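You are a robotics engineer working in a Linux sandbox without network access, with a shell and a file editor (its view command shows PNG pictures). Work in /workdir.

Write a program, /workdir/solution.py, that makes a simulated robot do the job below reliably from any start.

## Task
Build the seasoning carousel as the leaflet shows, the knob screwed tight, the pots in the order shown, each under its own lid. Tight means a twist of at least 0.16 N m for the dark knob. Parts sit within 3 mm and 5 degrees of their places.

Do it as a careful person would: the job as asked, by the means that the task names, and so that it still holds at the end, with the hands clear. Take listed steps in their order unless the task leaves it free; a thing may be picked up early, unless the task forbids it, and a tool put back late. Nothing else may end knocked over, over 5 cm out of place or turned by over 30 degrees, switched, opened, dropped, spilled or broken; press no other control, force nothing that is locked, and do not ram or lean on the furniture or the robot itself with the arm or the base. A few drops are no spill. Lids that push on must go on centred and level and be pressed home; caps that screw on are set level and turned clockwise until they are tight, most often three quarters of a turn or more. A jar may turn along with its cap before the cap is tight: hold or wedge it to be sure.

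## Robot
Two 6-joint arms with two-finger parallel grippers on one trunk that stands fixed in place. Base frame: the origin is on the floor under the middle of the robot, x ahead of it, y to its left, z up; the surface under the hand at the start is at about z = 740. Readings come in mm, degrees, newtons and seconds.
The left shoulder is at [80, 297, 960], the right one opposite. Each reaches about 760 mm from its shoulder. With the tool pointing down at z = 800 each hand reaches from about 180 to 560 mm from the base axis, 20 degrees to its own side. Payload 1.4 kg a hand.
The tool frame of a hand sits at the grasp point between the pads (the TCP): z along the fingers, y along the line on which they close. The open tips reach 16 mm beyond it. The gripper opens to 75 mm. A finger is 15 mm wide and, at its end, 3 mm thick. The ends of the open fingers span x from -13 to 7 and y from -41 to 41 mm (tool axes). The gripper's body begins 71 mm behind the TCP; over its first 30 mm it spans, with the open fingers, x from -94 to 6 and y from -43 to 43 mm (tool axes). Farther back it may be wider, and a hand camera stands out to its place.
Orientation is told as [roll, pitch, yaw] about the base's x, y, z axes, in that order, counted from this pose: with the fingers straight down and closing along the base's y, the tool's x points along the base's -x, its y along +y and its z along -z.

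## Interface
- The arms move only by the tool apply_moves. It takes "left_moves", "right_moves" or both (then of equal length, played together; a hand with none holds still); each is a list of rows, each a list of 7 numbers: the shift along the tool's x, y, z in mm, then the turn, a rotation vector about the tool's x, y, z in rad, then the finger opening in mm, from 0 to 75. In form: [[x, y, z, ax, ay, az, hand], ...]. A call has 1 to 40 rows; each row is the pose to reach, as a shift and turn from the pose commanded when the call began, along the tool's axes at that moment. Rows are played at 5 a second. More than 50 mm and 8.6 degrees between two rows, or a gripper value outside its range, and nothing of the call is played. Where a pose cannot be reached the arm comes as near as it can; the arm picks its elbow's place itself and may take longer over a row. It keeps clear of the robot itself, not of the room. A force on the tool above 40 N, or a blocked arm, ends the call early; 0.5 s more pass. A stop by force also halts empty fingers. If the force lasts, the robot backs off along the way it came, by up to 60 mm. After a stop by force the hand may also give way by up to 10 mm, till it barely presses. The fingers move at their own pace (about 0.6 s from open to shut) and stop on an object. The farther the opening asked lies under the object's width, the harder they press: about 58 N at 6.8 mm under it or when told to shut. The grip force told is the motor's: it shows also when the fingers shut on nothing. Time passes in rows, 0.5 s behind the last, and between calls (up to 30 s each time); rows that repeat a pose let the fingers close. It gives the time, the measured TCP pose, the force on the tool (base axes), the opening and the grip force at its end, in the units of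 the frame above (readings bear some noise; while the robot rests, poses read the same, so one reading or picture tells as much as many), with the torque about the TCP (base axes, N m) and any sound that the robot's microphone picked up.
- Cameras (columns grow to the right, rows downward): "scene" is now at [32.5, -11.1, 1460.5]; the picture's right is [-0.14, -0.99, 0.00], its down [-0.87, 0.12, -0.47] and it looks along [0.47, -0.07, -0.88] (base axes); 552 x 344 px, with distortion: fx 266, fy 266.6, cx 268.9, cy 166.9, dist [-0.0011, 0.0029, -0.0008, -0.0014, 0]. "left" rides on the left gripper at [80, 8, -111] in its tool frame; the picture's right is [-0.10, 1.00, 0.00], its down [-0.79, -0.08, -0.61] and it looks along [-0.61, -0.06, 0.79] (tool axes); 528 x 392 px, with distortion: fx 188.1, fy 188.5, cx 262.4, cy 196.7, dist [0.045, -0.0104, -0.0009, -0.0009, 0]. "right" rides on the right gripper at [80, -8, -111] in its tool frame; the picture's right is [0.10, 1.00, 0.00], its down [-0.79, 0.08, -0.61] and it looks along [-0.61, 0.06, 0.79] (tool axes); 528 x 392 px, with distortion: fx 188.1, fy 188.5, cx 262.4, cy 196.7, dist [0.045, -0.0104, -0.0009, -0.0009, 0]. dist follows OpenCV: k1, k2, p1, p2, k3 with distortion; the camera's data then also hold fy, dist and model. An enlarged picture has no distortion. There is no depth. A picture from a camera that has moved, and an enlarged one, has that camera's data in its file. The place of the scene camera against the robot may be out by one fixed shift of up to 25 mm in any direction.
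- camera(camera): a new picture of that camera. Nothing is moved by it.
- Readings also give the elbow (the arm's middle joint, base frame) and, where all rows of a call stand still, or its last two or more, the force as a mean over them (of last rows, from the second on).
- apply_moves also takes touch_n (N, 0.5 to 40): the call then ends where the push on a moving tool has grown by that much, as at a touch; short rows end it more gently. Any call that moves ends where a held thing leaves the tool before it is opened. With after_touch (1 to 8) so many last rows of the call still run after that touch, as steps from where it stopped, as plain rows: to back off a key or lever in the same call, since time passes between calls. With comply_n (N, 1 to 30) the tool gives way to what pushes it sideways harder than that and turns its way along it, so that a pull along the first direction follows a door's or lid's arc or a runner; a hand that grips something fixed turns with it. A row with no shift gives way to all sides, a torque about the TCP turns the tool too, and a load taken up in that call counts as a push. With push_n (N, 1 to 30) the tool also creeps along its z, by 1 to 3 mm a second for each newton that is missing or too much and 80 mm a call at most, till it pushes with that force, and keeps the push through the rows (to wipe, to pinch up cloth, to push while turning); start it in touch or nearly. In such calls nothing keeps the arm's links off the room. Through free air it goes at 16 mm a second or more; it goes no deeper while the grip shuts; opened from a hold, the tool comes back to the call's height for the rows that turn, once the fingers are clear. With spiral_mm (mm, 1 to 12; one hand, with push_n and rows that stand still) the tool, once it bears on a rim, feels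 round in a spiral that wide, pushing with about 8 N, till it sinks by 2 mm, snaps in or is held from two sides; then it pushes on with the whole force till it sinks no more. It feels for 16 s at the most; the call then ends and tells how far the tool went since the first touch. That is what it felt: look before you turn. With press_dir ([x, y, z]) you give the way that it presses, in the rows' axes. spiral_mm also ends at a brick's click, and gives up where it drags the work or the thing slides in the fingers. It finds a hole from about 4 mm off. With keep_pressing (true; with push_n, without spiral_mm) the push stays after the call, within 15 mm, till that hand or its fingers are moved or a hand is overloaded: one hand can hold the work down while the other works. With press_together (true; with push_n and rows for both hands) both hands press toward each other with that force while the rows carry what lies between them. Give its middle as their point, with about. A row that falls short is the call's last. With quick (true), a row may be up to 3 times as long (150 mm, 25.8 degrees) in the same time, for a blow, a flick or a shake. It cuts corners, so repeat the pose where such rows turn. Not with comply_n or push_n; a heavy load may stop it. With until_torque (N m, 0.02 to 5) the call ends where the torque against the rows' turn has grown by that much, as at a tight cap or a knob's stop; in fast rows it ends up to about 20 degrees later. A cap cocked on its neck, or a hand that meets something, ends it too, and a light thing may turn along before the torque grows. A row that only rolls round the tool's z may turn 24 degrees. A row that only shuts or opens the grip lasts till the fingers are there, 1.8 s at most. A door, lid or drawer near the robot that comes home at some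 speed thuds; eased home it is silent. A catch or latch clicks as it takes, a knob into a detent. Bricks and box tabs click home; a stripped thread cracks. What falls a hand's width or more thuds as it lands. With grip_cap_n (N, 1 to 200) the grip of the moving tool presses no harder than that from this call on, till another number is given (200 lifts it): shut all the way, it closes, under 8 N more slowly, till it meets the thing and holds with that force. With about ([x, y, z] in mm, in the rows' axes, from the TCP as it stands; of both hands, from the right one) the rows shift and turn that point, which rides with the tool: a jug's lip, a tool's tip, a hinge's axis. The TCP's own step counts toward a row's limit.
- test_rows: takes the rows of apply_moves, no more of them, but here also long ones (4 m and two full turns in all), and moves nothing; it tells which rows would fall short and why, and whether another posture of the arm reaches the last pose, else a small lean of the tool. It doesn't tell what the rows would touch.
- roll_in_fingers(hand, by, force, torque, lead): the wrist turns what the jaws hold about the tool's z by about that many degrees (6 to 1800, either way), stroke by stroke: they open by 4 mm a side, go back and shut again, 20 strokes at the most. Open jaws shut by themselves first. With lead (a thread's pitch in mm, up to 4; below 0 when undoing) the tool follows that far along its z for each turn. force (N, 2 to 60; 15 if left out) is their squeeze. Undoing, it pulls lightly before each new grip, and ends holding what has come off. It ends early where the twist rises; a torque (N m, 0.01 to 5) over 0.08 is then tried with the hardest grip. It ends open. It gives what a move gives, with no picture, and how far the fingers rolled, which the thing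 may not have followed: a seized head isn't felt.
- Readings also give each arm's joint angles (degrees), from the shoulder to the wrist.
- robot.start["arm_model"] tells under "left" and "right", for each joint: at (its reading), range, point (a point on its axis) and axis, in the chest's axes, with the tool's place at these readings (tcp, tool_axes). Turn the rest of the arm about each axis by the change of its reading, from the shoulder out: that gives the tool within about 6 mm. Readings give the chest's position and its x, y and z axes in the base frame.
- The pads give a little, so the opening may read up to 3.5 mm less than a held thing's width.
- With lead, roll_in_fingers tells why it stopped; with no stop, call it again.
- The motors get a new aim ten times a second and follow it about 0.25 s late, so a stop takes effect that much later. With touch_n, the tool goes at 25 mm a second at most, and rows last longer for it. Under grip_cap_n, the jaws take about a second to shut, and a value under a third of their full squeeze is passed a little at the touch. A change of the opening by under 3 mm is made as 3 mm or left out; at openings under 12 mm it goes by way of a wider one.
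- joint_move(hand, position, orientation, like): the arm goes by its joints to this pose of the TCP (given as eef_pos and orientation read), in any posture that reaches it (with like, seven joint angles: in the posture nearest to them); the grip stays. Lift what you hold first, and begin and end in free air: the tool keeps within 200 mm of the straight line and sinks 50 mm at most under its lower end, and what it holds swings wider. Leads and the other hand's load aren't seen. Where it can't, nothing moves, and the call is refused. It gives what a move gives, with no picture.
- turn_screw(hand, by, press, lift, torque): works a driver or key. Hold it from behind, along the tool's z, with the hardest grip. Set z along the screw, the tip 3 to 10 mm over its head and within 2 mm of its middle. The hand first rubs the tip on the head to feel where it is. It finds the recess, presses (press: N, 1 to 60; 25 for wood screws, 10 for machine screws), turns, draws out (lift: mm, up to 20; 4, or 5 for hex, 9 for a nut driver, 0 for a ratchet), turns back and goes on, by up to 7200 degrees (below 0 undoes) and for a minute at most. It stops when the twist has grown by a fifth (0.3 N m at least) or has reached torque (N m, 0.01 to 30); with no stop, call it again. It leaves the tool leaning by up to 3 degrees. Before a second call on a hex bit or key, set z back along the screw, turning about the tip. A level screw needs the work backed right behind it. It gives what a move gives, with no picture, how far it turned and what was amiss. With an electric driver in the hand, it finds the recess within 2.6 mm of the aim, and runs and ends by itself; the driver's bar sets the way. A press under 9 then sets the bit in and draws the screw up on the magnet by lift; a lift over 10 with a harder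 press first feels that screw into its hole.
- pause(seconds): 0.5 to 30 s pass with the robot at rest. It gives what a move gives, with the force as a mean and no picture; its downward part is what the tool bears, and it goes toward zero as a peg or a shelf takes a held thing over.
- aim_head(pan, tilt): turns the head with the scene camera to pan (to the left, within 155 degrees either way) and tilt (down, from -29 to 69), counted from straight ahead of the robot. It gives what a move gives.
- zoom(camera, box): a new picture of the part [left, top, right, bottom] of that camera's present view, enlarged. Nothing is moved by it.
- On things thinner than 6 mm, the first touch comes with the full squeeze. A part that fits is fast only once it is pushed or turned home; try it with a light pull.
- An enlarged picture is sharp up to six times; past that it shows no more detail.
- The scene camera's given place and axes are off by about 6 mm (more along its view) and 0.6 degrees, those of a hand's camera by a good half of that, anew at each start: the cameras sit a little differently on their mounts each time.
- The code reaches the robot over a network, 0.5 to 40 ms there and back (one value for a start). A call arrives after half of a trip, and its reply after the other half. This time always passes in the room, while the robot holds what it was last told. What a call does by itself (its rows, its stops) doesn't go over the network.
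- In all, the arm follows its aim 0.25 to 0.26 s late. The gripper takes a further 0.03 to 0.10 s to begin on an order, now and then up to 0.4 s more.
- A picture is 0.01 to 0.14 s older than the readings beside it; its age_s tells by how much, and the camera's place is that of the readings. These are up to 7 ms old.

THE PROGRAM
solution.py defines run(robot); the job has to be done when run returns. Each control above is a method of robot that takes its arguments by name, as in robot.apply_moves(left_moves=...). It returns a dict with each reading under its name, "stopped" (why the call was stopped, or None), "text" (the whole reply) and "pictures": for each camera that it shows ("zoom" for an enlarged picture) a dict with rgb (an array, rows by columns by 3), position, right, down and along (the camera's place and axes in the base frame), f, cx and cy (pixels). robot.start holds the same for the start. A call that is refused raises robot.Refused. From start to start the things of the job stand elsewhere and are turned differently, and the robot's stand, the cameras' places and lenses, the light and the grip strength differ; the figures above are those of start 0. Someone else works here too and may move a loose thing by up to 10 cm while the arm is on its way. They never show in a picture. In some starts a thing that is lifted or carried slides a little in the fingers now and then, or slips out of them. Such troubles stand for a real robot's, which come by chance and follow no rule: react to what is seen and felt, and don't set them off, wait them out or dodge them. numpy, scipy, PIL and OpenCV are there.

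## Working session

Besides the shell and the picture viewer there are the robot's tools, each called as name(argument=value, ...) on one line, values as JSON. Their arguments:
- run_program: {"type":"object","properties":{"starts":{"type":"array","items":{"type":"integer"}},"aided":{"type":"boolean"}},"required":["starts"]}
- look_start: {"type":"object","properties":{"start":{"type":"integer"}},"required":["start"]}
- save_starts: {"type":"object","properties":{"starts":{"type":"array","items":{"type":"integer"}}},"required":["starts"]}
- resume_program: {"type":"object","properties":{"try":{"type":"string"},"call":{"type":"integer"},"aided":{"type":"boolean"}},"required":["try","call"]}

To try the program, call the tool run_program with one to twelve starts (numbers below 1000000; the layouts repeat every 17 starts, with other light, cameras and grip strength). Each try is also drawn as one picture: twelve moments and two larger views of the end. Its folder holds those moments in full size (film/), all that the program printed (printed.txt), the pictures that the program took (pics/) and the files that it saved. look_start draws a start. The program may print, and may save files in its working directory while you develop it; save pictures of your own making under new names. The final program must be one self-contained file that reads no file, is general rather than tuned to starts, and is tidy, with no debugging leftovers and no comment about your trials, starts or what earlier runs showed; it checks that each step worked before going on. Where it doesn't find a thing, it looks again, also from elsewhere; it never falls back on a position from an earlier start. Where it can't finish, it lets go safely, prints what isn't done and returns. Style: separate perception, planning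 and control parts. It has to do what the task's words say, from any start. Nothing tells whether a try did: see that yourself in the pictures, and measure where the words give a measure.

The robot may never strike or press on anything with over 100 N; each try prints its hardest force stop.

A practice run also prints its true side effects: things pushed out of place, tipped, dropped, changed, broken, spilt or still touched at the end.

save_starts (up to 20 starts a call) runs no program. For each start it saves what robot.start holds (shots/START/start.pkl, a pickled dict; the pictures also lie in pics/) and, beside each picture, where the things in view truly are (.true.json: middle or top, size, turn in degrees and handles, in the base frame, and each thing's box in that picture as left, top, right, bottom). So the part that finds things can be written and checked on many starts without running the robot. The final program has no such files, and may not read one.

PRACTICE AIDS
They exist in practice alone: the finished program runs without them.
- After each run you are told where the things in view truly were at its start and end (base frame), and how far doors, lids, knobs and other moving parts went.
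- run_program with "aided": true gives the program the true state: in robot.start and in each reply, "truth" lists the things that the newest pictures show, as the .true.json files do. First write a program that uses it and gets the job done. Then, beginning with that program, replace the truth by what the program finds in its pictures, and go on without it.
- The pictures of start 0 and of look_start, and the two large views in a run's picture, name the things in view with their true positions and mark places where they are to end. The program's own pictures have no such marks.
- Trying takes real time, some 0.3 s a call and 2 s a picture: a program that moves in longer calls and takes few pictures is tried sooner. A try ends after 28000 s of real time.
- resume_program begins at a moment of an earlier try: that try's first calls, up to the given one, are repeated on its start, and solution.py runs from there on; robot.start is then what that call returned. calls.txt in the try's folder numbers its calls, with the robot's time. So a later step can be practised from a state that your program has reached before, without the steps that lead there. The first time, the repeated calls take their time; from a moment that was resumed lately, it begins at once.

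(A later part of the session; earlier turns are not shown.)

```bash
cd /workdir; cat src/f_control.py
```

```text
# =====================================================================================
# Control: the arms and the head
# =====================================================================================

class Trouble(Exception):
    """A step didn't go as planned."""


class DeadEnd(Trouble):
    """Trying again wouldn't help."""


class Friction:
    """How far each joint's command must lead its reading: a bias, and a dead band on either side of it.

    Both depend on the weight that the joint bears; what is left over is learnt from move to move.
    """

    STIFFNESS = np.array([80, 80, 80, 10, 10, 10])
    BIAS = np.radians([0, -0.18, -0.04, 0, 0, 0])
    BAND, BAND_BY_WEIGHT = np.radians([[0.22, 0.2, 0.3, 0.45, 0.48, 0.36], [0, 0.078, 0.04, 0.15, 0, 0]])
    SCATTER, TOOL_SCATTER = np.radians([0.06, 0.12, 0.12, 0.18, 0.12, 0.12]), 0.9

    def __init__(self, model):
        self.model, self.state = model, np.c_[self.BIAS, np.zeros(6)]
        self.covariance = np.tile(np.diag(np.radians([0.2, 0.1]) ** 2), (6, 1, 1))

    def lead(self, joints, sides):
        bias = self.state[:, 0] - self.model.torques(joints, 0) / self.STIFFNESS
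        return bias + sides * (self.state[:, 1] + self.BAND + self.BAND_BY_WEIGHT * np.abs(self.model.torques(joints)))

    def sides(self, joints, lead):
        """Where in its dead band each joint rests, from -1 to 1."""
        middle = self.lead(joints, 0)
        return np.clip((lead - middle) / (self.lead(joints, 1) - middle), -1, 1)

    def doubt(self, bias, band=0.0):
        self.covariance += np.diag([bias ** 2, band ** 2])

    def learn(self, joints, lead, sides, moved):
        surprise = np.clip(lead - self.lead(joints, sides), -0.6 * DEG, 0.6 * DEG)
        by_shift = np.linalg.pinv(self.model.kinematics.jacobian(joints))[:, :3]
        scatter = self.SCATTER ** 2 + ((self.TOOL_SCATTER * by_shift) ** 2).sum(axis=1)
        for k in np.flatnonzero(moved):
            row = np.array([1.0, sides[k]])
            gain = self.covariance[k] @ row / (row @ self.covariance[k] @ row + scatter[k])
            self.state[k] += gain * surprise[k]
            self.covariance[k] -= np.outer(gain, row @ self.covariance[k])
        self.state[:, 1] = np.maximum(self.state[:, 1], -0.4 * self.BAND)


class Arm:
    """One arm: keeps track of its commanded pose, and makes up for its joints' friction."""

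    STILL, RATE, ROW_TIME = 0.05 * DEG, 55 * DEG, 0.2
    SUBSETS = np.array(list(itertools.product((0.0, 1.0), repeat=6)))

    def __init__(self, robot, hand):
        start = robot.start
        self.robot, self.hand, self.side = robot, hand, 1 if hand == "left" else -1
        chest = pose(start["chest position"], np.transpose(start["chest axes"]))
        self.kinematics = Kinematics(start["arm_model"][hand], chest)
        self.model = ArmModel(self.kinematics)
        self.friction = Friction(self.model)
        self.command = read_pose(start, hand)
        self.told_mount = inverse(self.command) @ camera_pose(start["pictures"][hand])
        self.sighted, self.sightings = start, 1
        self.tool = Body(self.command)
        self.camera = Body(self.told_mount, self.tool)
        self.grip, self.held, self.parked = 75.0, None, False
        self.park_pose = pose([100, 526 * self.side, 1000], leaning(80 * DEG * self.side, 0))
        self._take(start)

    def _take(self, reply):
        self.reply, self.opening = reply, reply[f"{self.hand}_grip_width"]
        self._locate(self.kinematics.read(reply, self.hand))

    def _locate(self, joints):
        self.joints = joints
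        self.model.arrive(self.joints)
        self.tool.local = self.model.tool(self.joints)

    @property
    def lead(self):
        return self.kinematics.solve(self.command) - self.joints

    @property
    def sides(self):
        return self.friction.sides(self.joints, self.lead)

    @property
    def holds(self):
        return self.held is not None and self.opening > HANDLING[self.held.kind].width - 5.5

    def resting(self, share=0.0):
        """The command at which the joints stay where they are, with only a share of their present push."""
        return self.kinematics.forward(self.joints + self.friction.lead(self.joints, share * self.sides))

    def set_command(self, told):
        """Goes by the joints, with the elbow up, to a pose as the robot reads it."""
        like = np.array(self.reply[f"{self.hand}_joint angles"])
        like[self.kinematics.used] = self.kinematics.solve(told) / DEG
        self._take(self.robot.joint_move(hand=self.hand, position=told[:3, 3].tolist(),
                                         orientation=orientation_of(told), like=like.tolist()))
        self.command = told

    def rest(self):
        self._take(self.robot.pause(seconds=0.7))

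    def play(self, poses, **options):
        """Plays commanded poses as rows; tells why the robot stopped them, if it did."""
        rows, before = [], self.command
        for target in poses:
            step = twist_between(before, target)
            count = int(max(np.linalg.norm(step[:3]) / 48, np.linalg.norm(step[3:]) / (8.2 * DEG))) + 1
            rows += [blend(before, target, (k + 1) / count) for k in range(count)]
            before = target
        for first in range(0, len(rows), 40):
            moves = [[*twist_between(self.command, row).tolist(), self.grip] for row in rows[first:first + 40]]
            self._take(self.robot.apply_moves(**{f"{self.hand}_moves": moves}, **options))
            self.command = rows[first + len(moves) - 1]
            stopped = self.reply["stopped"]
            if stopped:
                note("stopped", stopped, self.reply["text"][:300])  # dbg
                self.command = read_pose(self.reply, self.hand)
                self.set_command(self.resting())
                return stopped
        return None

    def _commands(self, path, speed):
        """Commanded poses that take the joints along a path with a soft start and end, and the joints' last ways.

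        An elbow that is nearly straight is moved slowly and given time to come to rest.
        """
        path = np.vstack([self.joints, path])
        wanting = np.maximum(self.kinematics.LEAST_BEND - self.kinematics.bend(path[1:]), 0)
        path[1:, 1:4] += np.outer(wanting, (-0.5, 1.0, -0.5))
        tools = self.kinematics.forward(path)
        shifts = np.linalg.norm(np.diff(tools[:, :3, 3], axis=0), axis=1)
        turns = np.linalg.norm(np.diff(tools[:, :3, :3], axis=0), axis=(1, 2)) / np.sqrt(2)
        swings, bends = np.abs(np.diff(path, axis=0)), self.kinematics.bend(path)
        elbow_rates = np.maximum(np.minimum(bends[1:], bends[:-1]) - 10 * DEG, 8 * DEG)
        times = np.max([shifts / speed, turns * 300 / speed, swings.max(axis=1) / self.RATE,
                        swings[:, 2] / elbow_rates], axis=0)
        along = np.r_[0, np.cumsum(times / self.ROW_TIME + 1e-9)]
        rows = np.arange(1, int(along[-1] + 2.7) + 1)
        pace = np.cumsum(np.minimum(np.minimum(rows, rows[::-1]) / 3, 1))
        steps = np.stack([np.interp(pace / pace[-1] * along[-1], along, column) for column in path.T], axis=1)
        sides, anchor, ways = self.sides, self.joints, []
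        idle = np.ptp(path, axis=0) < self.STILL
        for joints in steps:
            moving = (np.abs(joints - anchor) > 0.2 * self.STILL) & ~idle
            sides, anchor = np.where(moving, np.sign(joints - anchor), sides), np.where(moving, joints, anchor)
            ways.append(sides)
        commands = np.where(idle, self.joints + self.lead, steps + self.friction.lead(steps, np.array(ways)))
        commands = np.clip(commands, *(self.kinematics.limits + (0.3 * DEG, -0.3 * DEG)).T)
        waits = 4 if bends[-1] < 40 * DEG else 1
        return self.kinematics.forward(np.vstack([commands] + [commands[-1]] * waits)), sides, idle

    def follow(self, path, speed, free=True):
        """Takes the joints along a path at a speed in mm/s; in free air, learns their friction from it."""
        before, self.parked = self.joints, False
        was = self.kinematics.solve(self.command)  # dbg
        poses, sides, idle = self._commands(path, speed)
        stopped = self.play(poses)
        if stopped:
            raise Trouble(f"the {self.hand} arm was stopped ({stopped})")
        if free and np.linalg.norm(self.offset(self.model.tool(np.atleast_2d(path)[-1]), PAD_MIDDLE)) > 40:
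            self.set_command(self.resting())
            raise Trouble(f"the {self.hand} arm was held up on its way")
        travel = min(np.linalg.norm(self.joints - before), 1)
        self.friction.doubt((0.03 + 0.15 * travel) * DEG, (0.005 + 0.04 * travel) * DEG)
        if free:
            self.friction.learn(self.joints, self.lead, sides, ~idle)
        record(self.hand, self.held and self.held.kind, free, before, was, self.kinematics.solve(poses), np.atleast_2d(path)[-1], self.joints, sides, idle, self.model.torques(self.joints))  # dbg
        note("follow", self.hand, len(poses), "miss", (np.atleast_2d(path)[-1] - self.joints) / DEG, "sides", sides, "lead", self.lead / DEG, "F", self.reply[self.hand + "_force"], level=2)  # dbg

    def travel(self, tools, speed=None, free=True):
        self.follow(self.model.joints(tools)[0], speed or (150 if self.held else 210), free)

    def slide(self, goal, speed=60, free=True):
        self.travel(straight(self.tool.pose, goal), speed, free)

    def park(self, things):
        if not self.parked:
            self.travel(route(self, self.park_pose, things, 25, 30))
            self.parked = True

    def twist(self, point):
        """The torque, in N m, with which the hand turns clockwise about the plumb line through a point."""
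        lever = (self.tool.position - point) / 1000
        return (self.reply[f"{self.hand}_torque"] + np.cross(lever, self.reply[f"{self.hand}_force"]))[2]

    def aim(self, goal, point):
        """A short move toward a pose, by those joints that bring a point of the tool most surely to its place."""
        effect = self.kinematics.jacobian(self.joints, point) / np.c_[[0.5, 0.5, 1.5, 0.6 * DEG, 0.6 * DEG, 2 * DEG]]
        wanted, sides = self.model.joints(goal)[0] - self.joints, self.sides
        steps = np.linalg.pinv(effect * self.SUBSETS[:, None, :], 1e-4) @ (effect @ wanted)
        scatter = np.radians(0.06 + 0.07 * np.abs(np.sign(steps) - sides)) * self.SUBSETS
        costs = (((wanted - steps) @ effect.T) ** 2).sum(axis=1) + (scatter ** 2 @ (effect ** 2).sum(axis=0))
        steps = steps[np.where(np.abs(steps - wanted).max(axis=1) < 3 * DEG, costs, np.inf).argmin()]
        if np.abs(steps).max() > self.STILL:
            self.follow(self.joints + steps, 60)

    def offset(self, goal, point):
        """How far a point of the tool is from where it would be at a pose."""
        return apply(self.tool.pose, point) - apply(goal, point)

    def settle(self, goal, point, tolerance, tries=3):
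        for _ in range(tries):
            if np.linalg.norm(self.offset(goal, point) * (1, 1, 0.6)) < tolerance:
                break
            self.aim(goal, point)

    def set_grip(self, opening, relax=False, **options):
        """Moves the fingers; with relax, the arm first stops pressing on what it touches."""
        if relax:
            self.play([self.resting(0.6)])
        self.grip = float(np.clip(opening, 0, 75))
        self.play([self.command] * (5 if self.kinematics.bend(self.joints) < 40 * DEG else 2), **options)

    def hold(self, part):
        self.held, self.model.load = part, HANDLING[part.kind].mass if part else 0.0
        self.friction.doubt(0.1 * DEG)

    def cover(self, view, margin):
        """Marks the arm's pixels in a view."""
        pieces = hand_pieces(self.hand, self.opening)
        own = view.camera is self.camera
        for piece in pieces[:-2] if own else pieces:
            view.cover(apply(self.tool.pose, piece), margin)
        joints = self.model.skeleton(self.joints)
        for k in () if own else range(1, 5):
            view.cover(joints[k:k + 2], 50 + margin)

    def view(self, box=None):
        """A picture of the hand's camera, or of a part of its field."""
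        if box is None:
            picture = self.robot.camera(camera=self.hand)["pictures"][self.hand]
        else:
            picture = self.robot.zoom(camera=self.hand, box=box)["pictures"]["zoom"]
        if self.sighted is not self.reply:
            self.sighted, self.sightings = self.reply, self.sightings + 1
            mount = inverse(self.kinematics.forward(self.joints)) @ camera_pose(picture)
            self.told_mount = blend(self.told_mount, mount, 1 / self.sightings)
        self._locate(self.kinematics.solve(camera_pose(picture) @ inverse(self.told_mount)))
        return View(picture, self.camera)


class Head:
    """The scene camera."""

    FOCAL = 1000.0
    STRIPS = ((0.31, 1.08), (-0.03, 0.95), (-0.37, 0.54))

    def __init__(self, robot, pan, tilt):
        self.robot = robot
        robot.aim_head(pan=pan, tilt=tilt)
        picture = robot.camera(camera="scene")["pictures"]["scene"]
        self.camera = Body(camera_pose(picture))
        self.whole = View(picture, self.camera)

    def _zoom(self, middle, focal):
        size = np.array([self.whole.width, self.whole.height], float)
        half = size / 2 * min(self.whole.focal[0] / focal, 1)
        middle = np.clip(middle, half, size - half)
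        return self.robot.zoom(camera="scene", box=np.r_[middle - half, middle + half].tolist())["pictures"]["zoom"]

    def panorama(self):
        """The table and the leaflet, put together from enlarged pictures."""
        focal, (cx, cy) = self.whole.focal[0], self.whole.centre
        width, tiles = self.whole.width * focal / self.FOCAL, []
        for down, half in self.STRIPS:
            left, right = max(cx - half * focal, 0), min(cx + half * focal, self.whole.width)
            for column in np.linspace(left + width / 2, right - width / 2, int(np.ceil((right - left) / width))):
                tiles.append(self._zoom((column, cy + down * focal), self.FOCAL))
        return View(stitch(tiles), self.camera)

    def close_up(self, point, radius):
        distance = np.linalg.norm(point - self.camera.position)
        focal = min(0.5 * self.whole.height * distance / radius, 6 * self.whole.focal[0])
        return View(self._zoom(self.whole.pixels(point), focal), self.camera)
```

```bash
cd /workdir; sed -n 1,270p src/g_job.py
```

```text
class Eyes:
    """Keeps what is known of the room, and of the hands' true places, up to date with the cameras."""

    LOOKOUTS = (((400, 150, 930), -24, 10), ((430, 400, 900), -15, 25), ((520, 0, 900), -8, 30))
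    SEARCH = (((330, 120, 900), -20, 0), ((380, 420, 900), 10, 10), ((600, 400, 900), 5, 35), ((620, 170, 900), -35, 35))
    HEAD_AIMS = ((0, 55), (6, 52), (-6, 57))
    FINGER_BOX = [176, 140, 352, 270]
    HEAD_SPREAD = np.array([13, 13, 18, 0.012, 0.012, 0.012])

    def __init__(self, robot, arms, world):
        self.robot, self.arms, self.world = robot, arms, world
        self.head = self.order = None

    def first_survey(self):
        """Finds the things and reads the leaflet; if the base or the leaflet doesn't show, turns the head and tries again."""
        for pan, tilt in self.HEAD_AIMS:
            self.world.clear()
            self.head = Head(self.robot, pan, tilt)
            view = self.head.panorama()
            self.world.find_missing(view, self.HEAD_SPREAD, 30.0)
            self.order = read_leaflet(view)
            note("survey, missing", [body.name for body in self.world.missing], self.order)  # dbg
            show(view, self.world.things, "survey")  # dbg
            dump(DEV.job, None, [view], {})  # dbg
            if self.order and self.world.base.local is not None:
                return
        raise Trouble("the base or the leaflet isn't to be seen")

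    def survey(self, seated):
        """Parks the arms, checks the loose things and some seated ones, and looks for what is missing."""
        world = self.world
        for arm in self.arms:
            arm.park(world.things)
        view = self.head.panorama()
        dump(DEV.job, None, [view], {})  # dbg
        world.verify(view, self.HEAD_SPREAD / 100, seated)
        lost = [body.name for body in world.missing]  # dbg
        world.find_missing(view, self.HEAD_SPREAD / 100)
        note("survey, lost", lost, "missing", [body.name for body in world.missing])  # dbg
        show(view, world.things, "survey")  # dbg

    def _visit(self, arm, lookout):
        (x, y, z), azimuth, lean = lookout
        goal = pose((x, y * arm.side, z), leaning(azimuth * arm.side * DEG, lean * DEG))
        arm.travel(route(arm, goal, self.world.things, 30, 40))
        arm.rest()

    def calibrate(self, arm):
        """Learns where a hand and its camera truly are, from a few looks over the table."""
        mounted = False
        for lookout in self.LOOKOUTS:
            self._visit(arm, lookout)
            mounted = mounted or calibrate_mount(arm.view(self.FINGER_BOX), arm.tool, arm.opening)
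            self.look(arm, {})
        arm.park(self.world.things)

    def search(self, wanted):
        """Looks for missing parts from elsewhere, with the hands' cameras."""
        for arm in self.arms:
            for lookout in self.SEARCH:
                if any(part.local is not None for part in wanted):
                    break
                self._visit(arm, lookout)
                fit = self.look(arm, {})
                if fit:
                    self.world.find_missing(fit.views[0], np.zeros(6))
            arm.park(self.world.things)

    def _fit(self, arm, loose, from_head):
        views, things = [arm.view()], self.world.things
        arm.cover(views[0], 2)
        if from_head is not None:
            views.append(self.head.close_up(from_head.position, from_head.shape.radius + 25))
            arm.cover(views[1], 5)
            loose = {**loose, self.head.camera: self.HEAD_SPREAD / 200}
        spread = arm.model.spread(arm.joints)
        doubt = np.sqrt(np.diag(spread)[3:].max())
        dump(DEV.job, arm, views, loose)  # dbg
        before = {body: body.pose for body in [arm.tool, *loose]}  # dbg
        if doubt > 0.7 * DEG:
            fixed = [body for body in things if body is not arm.held]
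            arm.tool.local = search_turn(views[0], fixed, min(3 * doubt, 10 * DEG)) @ arm.tool.local
        platter = self.world.platter
        if platter in loose and platter.parent is self.world.base:
            search_spin(views[:1], platter, things)
        fit = fit_with_slide(views, things, {arm.tool: spread, **loose}, arm.held)
        note("look %.2f %d" % (fit.agreement(), sum(fit.support.values())), *["| %s %.2f %s" % (body.name, fit.agreement(body) if body.kind else fit.surprise(body), twist_between(before[body], body.pose) / np.r_[1, 1, 1, DEG, DEG, DEG]) for body in before if body is not self.head.camera and body.kind != "base"])  # dbg
        for view in views:  # dbg
            show(view, things, "look")  # dbg
        return fit

    def look(self, arm, loose, from_head=None):
        """Sets a hand's pose and those of some loose things right by the hand's camera; gives the fit, if it is good.

        A picture that is far from what was expected may have caught the arm before it was at rest, and is taken again.
        """
        before = {body: body.local for body in [self.head.camera, *loose]}
        for attempt in range(3):
            if attempt == 2:
                arm.model.loosen()
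            fit = self._fit(arm, loose, from_head)
            moved = [None] + [body for body in fit.samples if body.parent is None]
            agreement = max(fit.agreement(*(other for other in fit.samples if body not in other.lineage()))
                            for body in moved)
            if agreement > 0.55 and (attempt or fit.surprise(arm.tool) < 4):
                arm.model.learn(arm.joints, arm.tool.pose, fit.spread(arm.tool))
                return fit
            for body, local in before.items():
                body.local = local
            arm.rest()
        return None


def grip_spread(part, scale):
    """The covariance of a held part's pose: it can slide and swing between the pads."""
    lever = np.block([[np.eye(3), np.cross(np.eye(3), apply(inverse(part.local), PAD_MIDDLE))], [np.zeros((3, 3)), np.eye(3)]])
    own = lever @ np.kron(np.eye(2), part.local[:3, :3].T)
    swing = 0.0 if part.shape.sphere else DEG
    spread = own @ np.diag(np.square([2, 0.4, 2, 0.6 * swing, 2.5 * swing, 0.6 * swing])) @ own.T
    spread[5, 5] += (2 * swing) ** 2
    return spread * scale ** 2


def support_spreads(seat):
    """The things under a seat, and how far they may be from where they are thought to be."""
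    return {body: [0.3, 0.3, 0.2, 0.1 * DEG, 0.1 * DEG, 2 * DEG * (body.kind in ("cage", "platter"))]
            for body in seat.lineage()[1:]}


class Hands:
    """Takes parts up, sets them on their seats and screws the knob down, checking each by sight and touch."""

    TIGHT = 0.25  # N m beyond the joints' friction
    SCREW_GRIP = 36.0  # N; the pads slip on the knob at about 0.35 N m

    def __init__(self, arms, world, eyes):
        self.arms, self.world, self.eyes = arms, world, eyes
        self.doubted, self.grip_doubt = set(), 1.0

    def approach(self, arm, goal):
        for other in self.arms:
            if other is not arm:
                other.park(self.world.things)
        arm.travel(route(arm, goal, self.world.things, 15, 30 if arm.held else 18))

    def watch(self, arm, loose, needed, from_head=None):
        """Looks with a hand's camera, and makes sure that a thing on the table still is where it was."""
        fit = self.eyes.look(arm, loose, from_head)
        if not fit:
            raise Trouble(f"the {arm.hand} camera doesn't show what it should")
        stack = self.world.stack(needed)
        note("watch", needed.name, "%.2f" % fit.agreement(*stack), level=2)  # dbg
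        shows = sum(fit.samples.get(body, 0) for body in stack) >= 10
        if shows and fit.agreement(*stack) < 0.35 - 0.2 * (needed in self.doubted):
            self.doubted.add(needed)
            raise Trouble(f"the {needed.name} isn't where it was")
        return fit

    def check_place(self, arm, part):
        """Looks at a loose part under the hand, and makes sure that neither it nor a thing near it was moved."""
        fit = self.watch(arm, {part: resting_spread(part.pose, 1.5)}, part, None if part.shape.sphere else part)
        for body in fit.samples:
            near = np.linalg.norm(body.position - part.position) < body.shape.radius + 150
            if near and body.parent is None and body not in self.doubted \
                    and fit.samples[body] > 12 and fit.agreement(*self.world.stack(body)) < 0.2:
                self.doubted.add(body)
                raise Trouble(f"the {body.name} isn't where it was")

    def pick(self, move):
        arm, part, handling = move.arm, move.part, HANDLING[move.part.kind]

        def grasp(height):
            return shifted(grasp_poses(part.kind, part.position, move.pick), UP * height)

        def look_at_part():
            self.check_place(arm, part)
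            if arm.model.joints(grasp(0))[1] < 0:
                raise Trouble(f"the {part.name} lies farther out than it seemed")
        over, opening = part.shape.height - handling.tip, opening_for(part.kind, move.pick)
        arm.grip = opening
        self.approach(arm, grasp(over + 22))
        for height in (over + 6, over / 2):
            look_at_part()
            arm.aim(grasp(height), PAD_MIDDLE)
            arm.settle(grasp(height), PAD_MIDDLE, 2.5)
        for _ in range(3):
            arm.aim(grasp(0), PAD_MIDDLE)
            arm.settle(grasp(0), PAD_MIDDLE, 1.5)
            note("grasp off", arm.offset(grasp(0), PAD_MIDDLE))  # dbg
            before = arm.tool.pose
            arm.set_grip(handling.width - 9, grip_cap_n=200)
            note("width", arm.opening, arm.reply[arm.hand + "_finger_force"], arm.offset(grasp(0), PAD_MIDDLE))  # dbg
            if abs(arm.opening + 1.5 - handling.width) < 3.5 and np.linalg.norm(arm.offset(grasp(0), PAD_MIDDLE)) < 9:
                break
            arm.set_grip(opening, relax=True)
            look_at_part()
        else:
            raise Trouble(f"the fingers missed the {part.name}")
        part.attach(arm.tool)
        axis = part.local[:3, 2]
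        middle = part.local[:3, 3] + axis * ((PAD_MIDDLE - part.local[:3, 3]) @ axis)
        part.local = turned(shifted(part.local, (0, -middle[1], 0)), np.cross(axis, axis * (1, 0, 1)), middle * (1, 0, 1))
        arm.hold(part)
        self.grip_doubt = max(np.linalg.norm(arm.offset(before, PAD_MIDDLE)) / 2.5, 1.0)
        self.doubted.clear()

    def align(self, move):
        """Brings a held part over its seat, looking and correcting on the way down; tells whether it got there."""
        arm, part, seat, handling = move.arm, move.part, move.seat, HANDLING[move.part.kind]
        tolerance = handling.tolerance if seat.parent else 4.0

        def goal(height):
            return shifted(entering_pose(part, seat, move.put), UP * (entry_height(seat) + height))
        height = 24
        self.approach(arm, goal(height))
        for turn in range(6):
            if not arm.holds:
                raise Trouble(f"the {part.name} slipped out")
            loose = {part: grip_spread(part, 0.5 if turn else self.grip_doubt), **support_spreads(seat)}
            self.watch(arm, loose, seat.lineage()[-1], part if seat.parent and not part.shape.sphere else None)
            point = apply(part.local, UP * part.shape.sphere)
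            offset = arm.offset(goal(height), point)
            note("align", height, offset, "tilt %.1f" % (tilt_of(part.pose) / DEG))  # dbg
            if height <= 6 and np.linalg.norm(offset[:2]) < tolerance + 0.15 * turn:
                break
            height = 13 if height > 13 and np.linalg.norm(offset[:2]) > 4 else 5
            arm.aim(goal(height), point)
            arm.settle(goal(height), point, tolerance, 2)
            if height == 5 and tolerance > 1.2:
                break
        return np.linalg.norm(arm.offset(goal(height), point)[:2]) < tolerance + 2

    def lower(self, move):
        """Lets a held part straight down, in steps short enough to meet a rim gently; tells whether it went in."""
        arm, part, seat = move.arm, move.part, move.seat
        point = apply(part.local, UP * part.shape.sphere)
        if release_height(part.kind, seat):
            goal = shifted(placing_pose(part, seat, move.put), UP * release_height(part.kind, seat))
            arm.aim(goal, point)
            arm.settle(goal, point, 1.8)
            note("release at", arm.offset(goal, point))  # dbg
            return np.linalg.norm(arm.offset(goal, point)[:2]) < 4

        def height(tool):
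            return apply(tool, point)[2] - part.shape.sphere - seat.position[2]
        level, end = arm.tool.pose, -2.0
        if dips(seat):
            level = placing_pose(part, seat, move.put)
            dipped = shifted(entering_pose(part, seat, move.put), UP * (entry_height(seat) - 4.5))
            forward = np.cross(dipped[:3, 1], UP)
            arm.slide(dipped, 30, free=False)
            note("dipped", arm.offset(dipped, point), arm.reply[arm.hand + "_force"])  # dbg
            arm.slide(shifted(dipped, forward * (SHORT["lid"] + 2.5) - UP * 2), 20, free=False)
            note("forward", part.position - seat.position, arm.reply[arm.hand + "_force"])  # dbg
        for stop in [*np.arange(entry_height(seat) - 7, end + 4, -18), end]:
            arm.slide(shifted(level, UP * (stop - height(level))), free=False)
            reached = height(arm.tool.pose)
            note("lower to %.1f: %.1f" % (stop, reached), (part.position - seat.position)[:2], arm.reply[arm.hand + "_force"])  # dbg
            if reached > max(stop, 0) + 4:
                return not seat.parent or reached < entry_height(seat) - 8
        return True

    def release(self, arm, part):
        """Opens the fingers and lifts them off a part."""
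        arm.set_grip(HANDLING[part.kind].width + 2 * FINGER_ROOM - 4, relax=True)
        arm.hold(None)
        if part.parent is arm.tool:
            part.attach(None)
```

```bash
cd /workdir; sed -n 271,510p src/g_job.py; cat dev/hooks.py dev/ed.py build.py
```

```text
        arm.slide(shifted(arm.tool.pose, UP * (part.shape.height - HANDLING[part.kind].tip + 15)), 100)

    def check_seat(self, move):
        """Looks whether a part sits on its seat; one that doesn't stays loose where it is."""
        arm, part, seat = move.arm, move.part, move.seat
        part.local = upright(seat.position, yaw_of(part.pose))
        if not seat.parent:
            self.eyes.look(arm, {part: resting_spread(part.pose, 2.5)})
            return
        part.attach(seat.parent)
        if part.shape.sphere:
            return
        fit = self.eyes.look(arm, {part: [2, 2, 3, 3 * DEG, 3 * DEG, 3 * DEG], **support_spreads(seat)}, part)
        offset = part.position - seat.position
        note("seated", part.name, offset, "tilt %.1f" % (tilt_of(part.pose) / DEG))  # dbg
        if not fit or fit.agreement(part) < 0.4:
            raise Trouble(f"the {part.name} doesn't show on its seat")
        if np.linalg.norm(offset * (0.7, 0.7, 1)) > 3 or tilt_of(part.pose) > 5 * DEG:
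            part.attach(None)
            raise Trouble(f"the {part.name} isn't home")
        part.local = seat.local @ upright((0, 0, 0), yaw_of(part.local))

    def put(self, move):
        for _ in range(4):
            if self.align(move) and self.lower(move):
                break
        else:
            raise Trouble(f"the {move.part.name} doesn't go in")
        self.release(move.arm, move.part)
        self.check_seat(move)

    def stroke(self, arm, knob, sweep, grip):
        """Turns the hand about the knob with a grip, and back open; gives the twist, infinite if the pads rolled off."""
        width, grasps = HANDLING["knob"].width, grasp_poses("knob", knob.position, sweep)
        arm.settle(grasps[0], PAD_MIDDLE, 1.5)
        arm.set_grip(width - 9, grip_cap_n=grip)
        if abs(arm.opening - width) > 3:
            raise Trouble("the fingers missed the knob")
        twist = np.inf
        with contextlib.suppress(Trouble):
            arm.travel(grasps, 200, free=False)
            if np.linalg.norm(arm.offset(grasps[-1], PAD_MIDDLE)[:2]) < 7:
                twist = arm.twist(knob.position)
        note("stroke", len(sweep), grip, "twist %.2f" % twist, "z %.1f" % (knob.local[2, 3] - 66.8), arm.offset(grasps[-1], PAD_MIDDLE), arm.opening, arm.reply[arm.hand + "_finger_force"], "lead5 %.1f" % (arm.lead[5] / DEG))  # dbg
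        arm.set_grip(width + 14, relax=True)
        arm.travel(grasps[(sweep * arm.tool.pose[:3, :3]).sum(axis=(1, 2)).argmax()::-1], 240)
        return twist

    def tighten(self, arm, knob, sweep):
        """Runs the knob down with long strokes; once it is stiff, short ones tighten it and measure the twist.

        What the first strokes feel, while the knob still runs free, is the arm's own friction.
        """
        loose, short = {knob: [0, 0, 1.2, 0, 0, 0]}, sweep[:6]
        arm.grip = HANDLING["knob"].width + 14
        self.approach(arm, shifted(grasp_poses("knob", knob.position, sweep[0]), UP * 35))
        self.watch(arm, loose, self.world.base)
        felt, firm, stiff, grip = [], 0, False, self.SCREW_GRIP
        for count in range(int(10 * 360 / (5 * len(sweep) - 5)) + 25):
            if count % 4 == 3:
                self.watch(arm, {**loose, **support_spreads(knob)}, self.world.base)
            felt.append(self.stroke(arm, knob, short if stiff else sweep, grip))
            twist = felt[-1] - min(np.median(felt[:8]), 0.15)
            firm = firm + 1 if stiff and self.TIGHT < twist < np.inf else 0
            if firm == 2:
                break
            if stiff and 0.5 * self.TIGHT < twist <= self.TIGHT:
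                grip = min(grip + 8, 60)
            stiff = twist > 0.45 * self.TIGHT
        self.release(arm, knob)
        self.eyes.look(arm, loose, knob)
        note("knob z %.1f" % (knob.local[2, 3] - 66.8), firm)  # dbg
        if firm < 2 or knob.local[2, 3] > SEAT_HEIGHTS["knob"] + 3:
            raise Trouble("the knob doesn't screw home")


# =====================================================================================
# The job
# =====================================================================================

class Job:
    """Works through the leaflet's steps, and takes up again those that didn't hold."""

    SETBACKS = 12

    def __init__(self, robot):
        self.robot, self.world = robot, World()
        self.arms = [Arm(robot, hand) for hand in HANDS]
        self.eyes = Eyes(robot, self.arms, self.world)
        self.hands = Hands(self.arms, self.world, self.eyes)
        self.move, self.unchecked, self.tight = None, [], False

    def steps(self):
        """The leaflet's steps, each as a list of groups of like parts; the far pots come first."""
        world, order = self.world, self.eyes.order or dict.fromkeys(HUES, 0.0)
        colours = sorted(order, key=lambda colour: -np.cos(order[colour]))
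        return [[[world.bush]], [[world.cage]], [world.balls], [[world.platter]], [[world.knob]],
                [[world.pots[colour]] for colour in colours], [[world.lids[colour]] for colour in colours]]

    def seats(self, part):
        """The free seats that a part may take."""
        world = self.world
        if part.kind == "ball":
            seats = [seat_on(world.cage, "ball", hole) for hole in HOLES]
            return [seat for seat in seats
                    if not any(ball.parent and np.allclose(ball.local[:2, 3], seat.local[:2, 3], atol=5) for ball in world.balls)]
        if part.kind == "pot":
            placed = [pot for pot in world.pots.values() if pot.parent is world.platter]
            turn = -yaw_of(world.platter.pose)
            if placed:
                turn = np.arctan2(placed[0].local[1, 3], placed[0].local[0, 3]) - self.eyes.order[placed[0].colour]
            direction = rotation(UP * (self.eyes.order[part.colour] + turn))[:2, 0]
            return [seat_on(world.platter, "pot", POCKETS[(POCKETS @ direction).argmax()])]
        return [seat_on(world.pots[part.colour] if part.kind == "lid" else world.base, part.kind)]

    def seek(self, parts):
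        """Looks for missing parts with the hands and with the head in turn, till one of them shows."""
        for look_again in (lambda: self.eyes.search(parts), self.inspect) * 2:
            look_again()
            if any(part.local is not None for part in parts):
                return
        raise DeadEnd(f"the {parts[0].name} isn't to be seen")

    def bring(self, parts):
        """Makes the next move that brings one of some like parts to its seat."""
        found = [part for part in parts if part.local is not None]
        if not found:
            self.seek(parts)
            return
        world, planner, move = self.world, Planner(self.arms, self.world), None
        if world.platter in parts:
            move = planner.clearing([body for body in world.loose
                                     if body.kind in ("knob", "pot", "lid") and body not in self.unchecked])
        move = move or planner.next_move(found, self.seats(found[0]))
        if move is None:
            raise DeadEnd(f"the {found[0].name} is out of reach")
        note("MOVE", move.part.name, move.arm.hand, "cost %.1f" % move.cost, describe(move.pick), describe(move.put), move.part.position, "->", move.seat.position)  # dbg
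        self.move = move
        self.hands.pick(move)
        self.unchecked.append(move.part)
        self.hands.put(move)

    def screw(self):
        plan = Planner(self.arms, self.world).stroke(self.world.knob)
        if plan is None:
            raise DeadEnd("the knob is out of reach")
        arm, sweep = plan
        note("SCREW", arm.hand, describe(sweep[0]), describe(sweep[-1]))  # dbg
        self.hands.tighten(arm, self.world.knob, sweep)
        self.tight = True

    def inspect(self):
        """Surveys the table, with the parts that were set down since the last time and the tops of the pots."""
        world = self.world
        tops = [world.lids[colour] if world.lids[colour].parent else world.pots[colour] for colour in HUES]
        self.eyes.survey({*self.unchecked, *tops})
        self.unchecked = []

    def advance(self):
        """Does the next thing that is still to do; tells whether there was one."""
        for step in self.steps():
            for group in step:
                parts = [part for part in group if part.parent is None]
                if parts:
                    self.bring(parts)
                    return True
            if any(part in self.unchecked for group in step for part in group):
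                self.inspect()
                return True
            if step[0][0] is self.world.knob and not self.tight:
                self.screw()
                return True
        return False

    def free_hands(self):
        """Sets down what a hand still holds; a part that has left the hand over its seat is looked for there."""
        for arm in self.arms:
            part, move = arm.held, self.move
            if part and arm.holds:
                with contextlib.suppress(Trouble):
                    self.hands.put(Planner(self.arms, self.world).set_aside(move))
            if arm.held:
                over_seat = np.linalg.norm((part.position - move.seat.position)[:2]) < 12
                self.hands.release(arm, part)
                if over_seat:
                    with contextlib.suppress(Trouble):
                        self.hands.check_seat(move)
                else:
                    self.world.forget(part)
            if arm.grip < arm.opening - 3:
                arm.set_grip(arm.opening + 12, relax=True)

    def prepare(self):
        for arm in self.arms:
            arm.set_command(arm.park_pose)
            arm.parked = True
        self.eyes.first_survey()
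        for arm in self.arms[::-1]:
            self.eyes.calibrate(arm)

    def build(self):
        """Goes on till all is done; after too many setbacks, raises the last of them."""
        setbacks, upset = 0, False
        while True:
            try:
                if upset:
                    self.free_hands()
                    self.inspect()
                    upset = False
                checkpoint(self)  # dbg
                if not self.advance():
                    return
            except (Trouble, self.robot.Refused) as trouble:
                note("TROUBLE", trouble)  # dbg
                setbacks, upset = setbacks + 1, True
                if setbacks > self.SETBACKS or isinstance(trouble, DeadEnd):
                    raise

    def withdraw(self):
        with contextlib.suppress(Trouble, self.robot.Refused):
            self.free_hands()
        for arm in self.arms:
            with contextlib.suppress(Trouble, self.robot.Refused):
                arm.park(self.world.things)

    def undone(self):
        parts = [part.name for step in self.steps() for group in step for part in group if part.parent is None]
        return parts + ["tightening the knob"] * (not self.tight)


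def run(robot):
    job = Job(robot)
    DEV.job = job  # dbg
    try:
        job.prepare()
        job.build()
        print("The carousel is built.")
    except (Trouble, robot.Refused) as trouble:
        job.withdraw()
        print(f"Gave up: {trouble}. Not done: {', '.join(job.undone())}.")


# ---- dev hooks
import pickle, time, base64, zlib, traceback, io
np.set_printoptions(precision=2, suppress=True, linewidth=250)
class DEV: robot=None; n=0; log=None; stop=None; saved=None; calls=0; pics=0
class Counting:
    def __init__(s, robot): s._r=robot; s.start=robot.start; s.Refused=robot.Refused; s.t=robot.start.get('time_s',0)
    def __getattr__(s, n):
        f=getattr(s._r,n)
        def g(**k):
            r=f(**k); DEV.calls+=1; DEV.pics+=len(r.get('pictures') or {}); s.t=r.get('time_s',s.t)
            odd=[l for l in r.get('text','').split('\n') if n not in('camera','zoom') and not l.startswith(('left_','right_','chest','head pan','time_s','left joints allow','right joints allow','stopped','stops so far'))]
            if odd: note('SOUND',odd)
            return r
        return g
def note(*a, level=1):
    line='%4d %6.1f '%(DEV.calls,DEV.robot.t)+' '.join(str(x) for x in a)
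    DEV.log.write(('#  ' if level>1 else '')+line+'\n'); DEV.log.flush()
def record(*a):
    with open('moves.pkl','ab') as f: pickle.dump(a,f)
def describe(R): return '%d/%d'%(round(np.arctan2(R[0,1],R[1,1])/-DEG),round(np.arcsin(-R[2,0])/DEG))
def show(v, bodies, name):
    scale=1.0 if name=='survey' else 1.5
    im=(255*(v.image/255.)**.7).astype(np.uint8)[...,::-1].copy()
    im[v.covered>0,0]=np.minimum(im[v.covered>0,0].astype(int)+40,255)
    im=cv2.resize(im,None,fx=scale,fy=scale,interpolation=cv2.INTER_CUBIC)
    for b in bodies:
        P,_=visible_outline(v,b,bodies,4)
        for x,y in v.pixels(P): cv2.circle(im,(int(((x+.5)*scale-.5)*16),int(((y+.5)*scale-.5)*16)),13,(255,0,255),-1,cv2.LINE_AA,4)
    tag='%04d%s'%(DEV.calls,'' if v.camera.parent else 's')
    cv2.putText(im,tag,(5,18),0,.6,(0,255,255),2)
    cv2.imwrite('o_%s.jpg'%tag,im,[cv2.IMWRITE_JPEG_QUALITY,88])
CLASSES={}
class P(pickle.Pickler):
    def persistent_id(s,o):
        if o is DEV.robot: return 'robot'
        if isinstance(o,type) and globals().get(o.__name__) is o: return 'class:'+o.__name__
        if isinstance(o,Shape):
            for k,v in SHAPES.items():
                if v is o: return 'shape:'+k
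    def reducer_override(s,o):
        if isinstance(o,View):
            d=dict(o.__dict__);d['image']=d['image'].astype(np.uint8) if s.images and d['image'] is not None else None;d['_edges']=None
            if not s.images: d['covered']=None
            return (type(o).__new__ if False else object.__new__,(type(o),),d)
        return NotImplemented
class U(pickle.Unpickler):
    def persistent_load(s,p): return DEV.robot if p=='robot' else SHAPES[p[6:]] if p.startswith('shape:') else globals()[p[6:]]
def pack(o,images=False):
    f=io.BytesIO();p=P(f,4);p.images=images;p.dump(o);return zlib.compress(f.getvalue(),1)
def unpack(b): return U(io.BytesIO(zlib.decompress(b))).load()
def strip(job):
    for a in job.arms: a.reply={k:v for k,v in a.reply.items() if k not in('pictures','truth')}
def dump(job,arm,views,loose):
    strip(job);open('d_%04d.bin'%DEV.calls,'wb').write(pack((job,arm,views,loose),True))
def checkpoint(job):
    strip(job);open('c_%04d.bin'%DEV.calls,'wb').write(pack((job,DEV.calls)));note('checkpoint',level=2)
    if DEV.stop and DEV.stop(job): raise SystemExit
_run=run
def run(robot):
    DEV.robot=Counting(robot);DEV.log=open('log.txt','w');t=time.process_time()
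    try:
        if DEV.saved:
            job,DEV.calls=unpack(base64.b64decode(DEV.saved));DEV.job=job;job.build()
        else: _run(DEV.robot)
    except SystemExit: pass
    except Exception:
        note(traceback.format_exc());print(traceback.format_exc()[-400:])
    print('calls',DEV.calls,'pics',DEV.pics,'cpu %.0f'%(time.process_time()-t))
def sub(f,a,b,n=1):
    f='/workdir/src/'+f if '/' not in f else f
    s=open(f).read(); assert s.count(a)>=1,(f,a); open(f,'w').write(s.replace(a,b) if n==0 else s.replace(a,b,n))
def cut(f,a,b,new):
    f='/workdir/src/'+f
    s=open(f).read(); i=s.index(a); j=s.index(b,i) if b else len(s); open(f,'w').write(s[:i]+new+s[j:])
"""build.py [final] [stop=EXPR] [from=runs/X/c_NNNN.bin] [extra=file]"""
import sys,glob,base64
src=''.join(open(f).read() for f in sorted(glob.glob('/workdir/src/*.py')))
a=dict((x.split('=',1)+[1])[:2] for x in sys.argv[1:])
if 'final' in a: src=''.join(l for l in src.splitlines(True) if not l.rstrip().endswith('# dbg'))
else:
    src+=open('/workdir/dev/hooks.py').read()
    if 'stop' in a: src+='DEV.stop=lambda job: %s\n'%a['stop']
    if 'from' in a: src+='DEV.saved=%r\n'%base64.b64encode(open(a['from'],'rb').read())
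    if 'extra' in a: src+=open(a['extra']).read()
compile(src,'solution.py','exec');open('/workdir/solution.py','w').write(src);print(len(src.splitlines()),'lines')
```

```bash
cd /workdir; ls runs | tail -14; grep -n "MOVE\|TROUBLE\|stopped\|SOUND" runs/035_start109/log.txt | cut -c1-330 | head -30; cat dev/lg.sh; cat dev/t60.py; cat dev/hk.py
```

```text
032_start75
033_start75
034_start49
034_start55
034_start56
034_start57
034_start65
034_start92
035_start109
035_start63
035_start66
035_start67
035_start69
035_start82
18:  38   80.3 MOVE bush right cost 0.0 60/15 10/15 [ 276.07 -103.95  740.  ] -> [ 507.86 -203.03  752.  ]
70:  85  123.9 MOVE cage left cost 8.3 -20/54 -50/54 [705.67  80.04 740.  ] -> [ 508.02 -202.89  756.74]
85: 104  156.5 TROUBLE the left arm was held up on its way
104: 125  178.9 MOVE cage left cost 11.1 -20/57 -40/57 [702.07  85.23 740.  ] -> [ 507.82 -203.71  756.74]
155: 168  234.2 MOVE ball 4 right cost 0.0 50/15 10/15 [309.3   32.51 740.  ] -> [ 452.24 -220.76  752.17]
178: 185  264.4 MOVE ball 1 right cost 0.0 30/15 20/15 [407.27 -66.04 740.  ] -> [ 490.14 -148.73  751.86]
200: 201  287.6 MOVE ball 7 right cost 0.0 50/15 0/15 [338.88  80.59 740.  ] -> [ 525.1  -259.39  751.65]
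222: 217  312.1 MOVE ball 8 right cost 0.0 60/21 10/15 [312.84 173.23 740.  ] -> [ 559.27 -231.05  751.72]
243: 232  336.8 MOVE ball 2 right cost 0.1 0/30 0/15 [ 647.93 -258.77  740.  ] -> [ 481.88 -255.21  751.97]
268: 251  361.7 MOVE ball 5 right cost 0.3 60/39 20/15 [362.3 234.8 740. ] -> [ 532.73 -151.18  751.89]
288: 265  384.3 MOVE ball 3 left cost 0.5 -10/15 -50/45 [489.79 213.06 740.  ] -> [ 455.91 -177.56  751.78]
319: 288  421.5 MOVE ball 6 left cost 3.2 -10/33 -50/15 [618.83 200.88 740.  ] -> [330. -75. 740.]
341: 304  444.5 MOVE ball 6 right cost 0.0 40/15 10/18 [332.15 -78.13 740.  ] -> [ 562.73 -186.05  752.  ]
383: 333  479.7 MOVE green lid right cost 2.8 40/57 60/57 [ 736.56 -147.48  740.  ] -> [314. 105. 740.]
412: 352  517.9 MOVE platter right cost 0.3 -10/33 -3/33 [ 638.15 -436.53  740.  ] -> [ 507.33 -203.45  771.87]
451: 390  554.9 MOVE knob right cost 0.0 30/21 10/21 [527.03 -37.   740.  ] -> [ 508.04 -203.46  814.45]
567: 539  872.6 MOVE green pot right cost 0.0 40/18 20/18 [ 321.85 -168.88  740.  ] -> [ 556.15 -158.1   777.51]
595: 563  898.0 MOVE red pot right cost 0.2 -40/30 -10/30 [ 546.85 -618.5   740.  ] -> [ 553.94 -251.65  777.17]
633: 596  933.3 MOVE blue pot right cost 0.0 -10/15 30/15 [ 383.05 -338.39  740.  ] -> [ 462.37 -155.87  777.75]
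658: 617  953.6 MOVE yellow pot right cost 0.0 -30/15 10/15 [ 374.32 -427.47  740.  ] -> [ 459.7  -248.2   777.38]
694: 651  982.5 MOVE green lid right cost 0.2 60/30 10/30 [317.09 110.49 740.  ] -> [ 557.25 -158.13  812.19]
733: 683 1022.1 MOVE red lid right cost 0.6 20/39 0/39 [642.07 -62.66 740.  ] -> [ 552.71 -252.58  812.43]
769: 712 1051.7 MOVE blue lid right cost 0.0 -20/18 20/18 [ 461.94 -422.61  740.  ] -> [ 464.97 -154.37  813.01]
810: 745 1086.3 MOVE yellow lid right cost 0.0 -40/18 10/18 [ 413.38 -584.45  740.  ] -> [ 457.88 -245.75  813.25]
#!/bin/bash
# lg.sh RUN from to [all]
awk -v a=$2 -v b=$3 -v all=$4 '{n=($1=="#")?$2:$1; if(n>=a&&n<=b&&(all||$1!="#")) print}' /workdir/runs/$1/log.txt | cut -c1-${W:-200}
from hk import *
run=sys.argv[1];f=open(f'/workdir/runs/{run}/moves.pkl','rb');M=[]
while True:
    try: M.append(pickle.load(f))
    except EOFError: break
job=undump(sorted(glob.glob(f'/workdir/runs/{run}/d_*.bin'))[int(sys.argv[4]) if len(sys.argv)>4 else 12])[0]
A={a.hand:a for a in job.arms}
fol=[l for l in open(f'/workdir/runs/{run}/log.txt') if ' follow ' in l]
assert len(fol)==len(M)
for l,m in zip(fol,M):
    n=int(l.split()[1])
    if int(sys.argv[2])<=n<=int(sys.argv[3]):
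        h,held,free,before,was,cmds,goal,got,sides,idle,tq=m;K=A[h].kinematics
        s=lambda j:'%s b%.1f'%(K.forward(j)[:3,3].round(),K.bend(j)/DEG)
        print(n,h,held,'from',s(before),'goal',s(goal),'cmd',s(cmds[-1]),'got',s(got),(got/DEG).round())
from tools import *
import types
exec(open('/workdir/dev/hooks.py').read().split('_run=run')[0])
class R0: t=0
DEV.robot=R0();DEV.log=sys.stdout
def undump(f):
    o=unpack(open(f,'rb').read())
    for v in o[2]: v.image=v.image.astype(np.float32)
    return o
```

```bash
cd /workdir; grep -h "SOUND" runs/03[1-5]*/log.txt | sed 's/^ *[0-9]* *[0-9.]* //' | sed 's/[0-9.]\+/N/g' | cut -c1-260 | sort | uniq -c | sort -rn | head -30; sed -n 320,346p src/a_geometry.py
```

```text
     64 SOUND ['stops so far: N, the hardest at N N']
     12 SOUND ['stops so far: N']
      1 SOUND ['right hand out of reach, approached as far as the arm can: row N (row N: joint N at its end (N is at the shoulder); short by N mm and N degrees)']
      1 SOUND ['heard: thud, thud', 'stops so far: N']
      1 SOUND ["right hand out of reach, approached as far as the arm can: row N (row N: the arm can't take that pose from this posture; short by N mm and N degrees)"]
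            step = np.zeros(joints.shape[:-1] + (4, 4))
            step[..., :3, :3] = spins(axis, joints[..., k] - self.rest[k])
            step[..., :3, 3] = point - step[..., :3, :3] @ point
            step[..., 3, 3] = 1
            motion = motion @ step
            result.append(motion)
        return np.stack(result, axis=-3)

    def forward(self, joints):
        return self.links(joints)[..., 5, :, :] @ self.tool

    def skeleton(self, joints):
        """A point on each joint's axis, and these axes."""
        links = self.links(joints)
        turns = links[..., :3, :3]
        return (turns @ self.points[..., None])[..., 0] + links[..., :3, 3], (turns @ self.axes[..., None])[..., 0]

    def jacobian(self, joints, point=(0, 0, 0)):
        """How a point of the tool shifts and turns, along the room's axes, with each joint."""
        points, axes = self.skeleton(joints)
        return np.vstack([np.cross(axes, apply(self.forward(joints), point) - points).T, axes.T])

    def solve(self, tool):
        """Joint angles with the elbow up; for a pose out of reach the elbow comes out straight."""
        def moved(turn, vectors):
            return (turn @ vectors[..., None])[..., 0]
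        axes, hub = self.axes, self.points[0]
```

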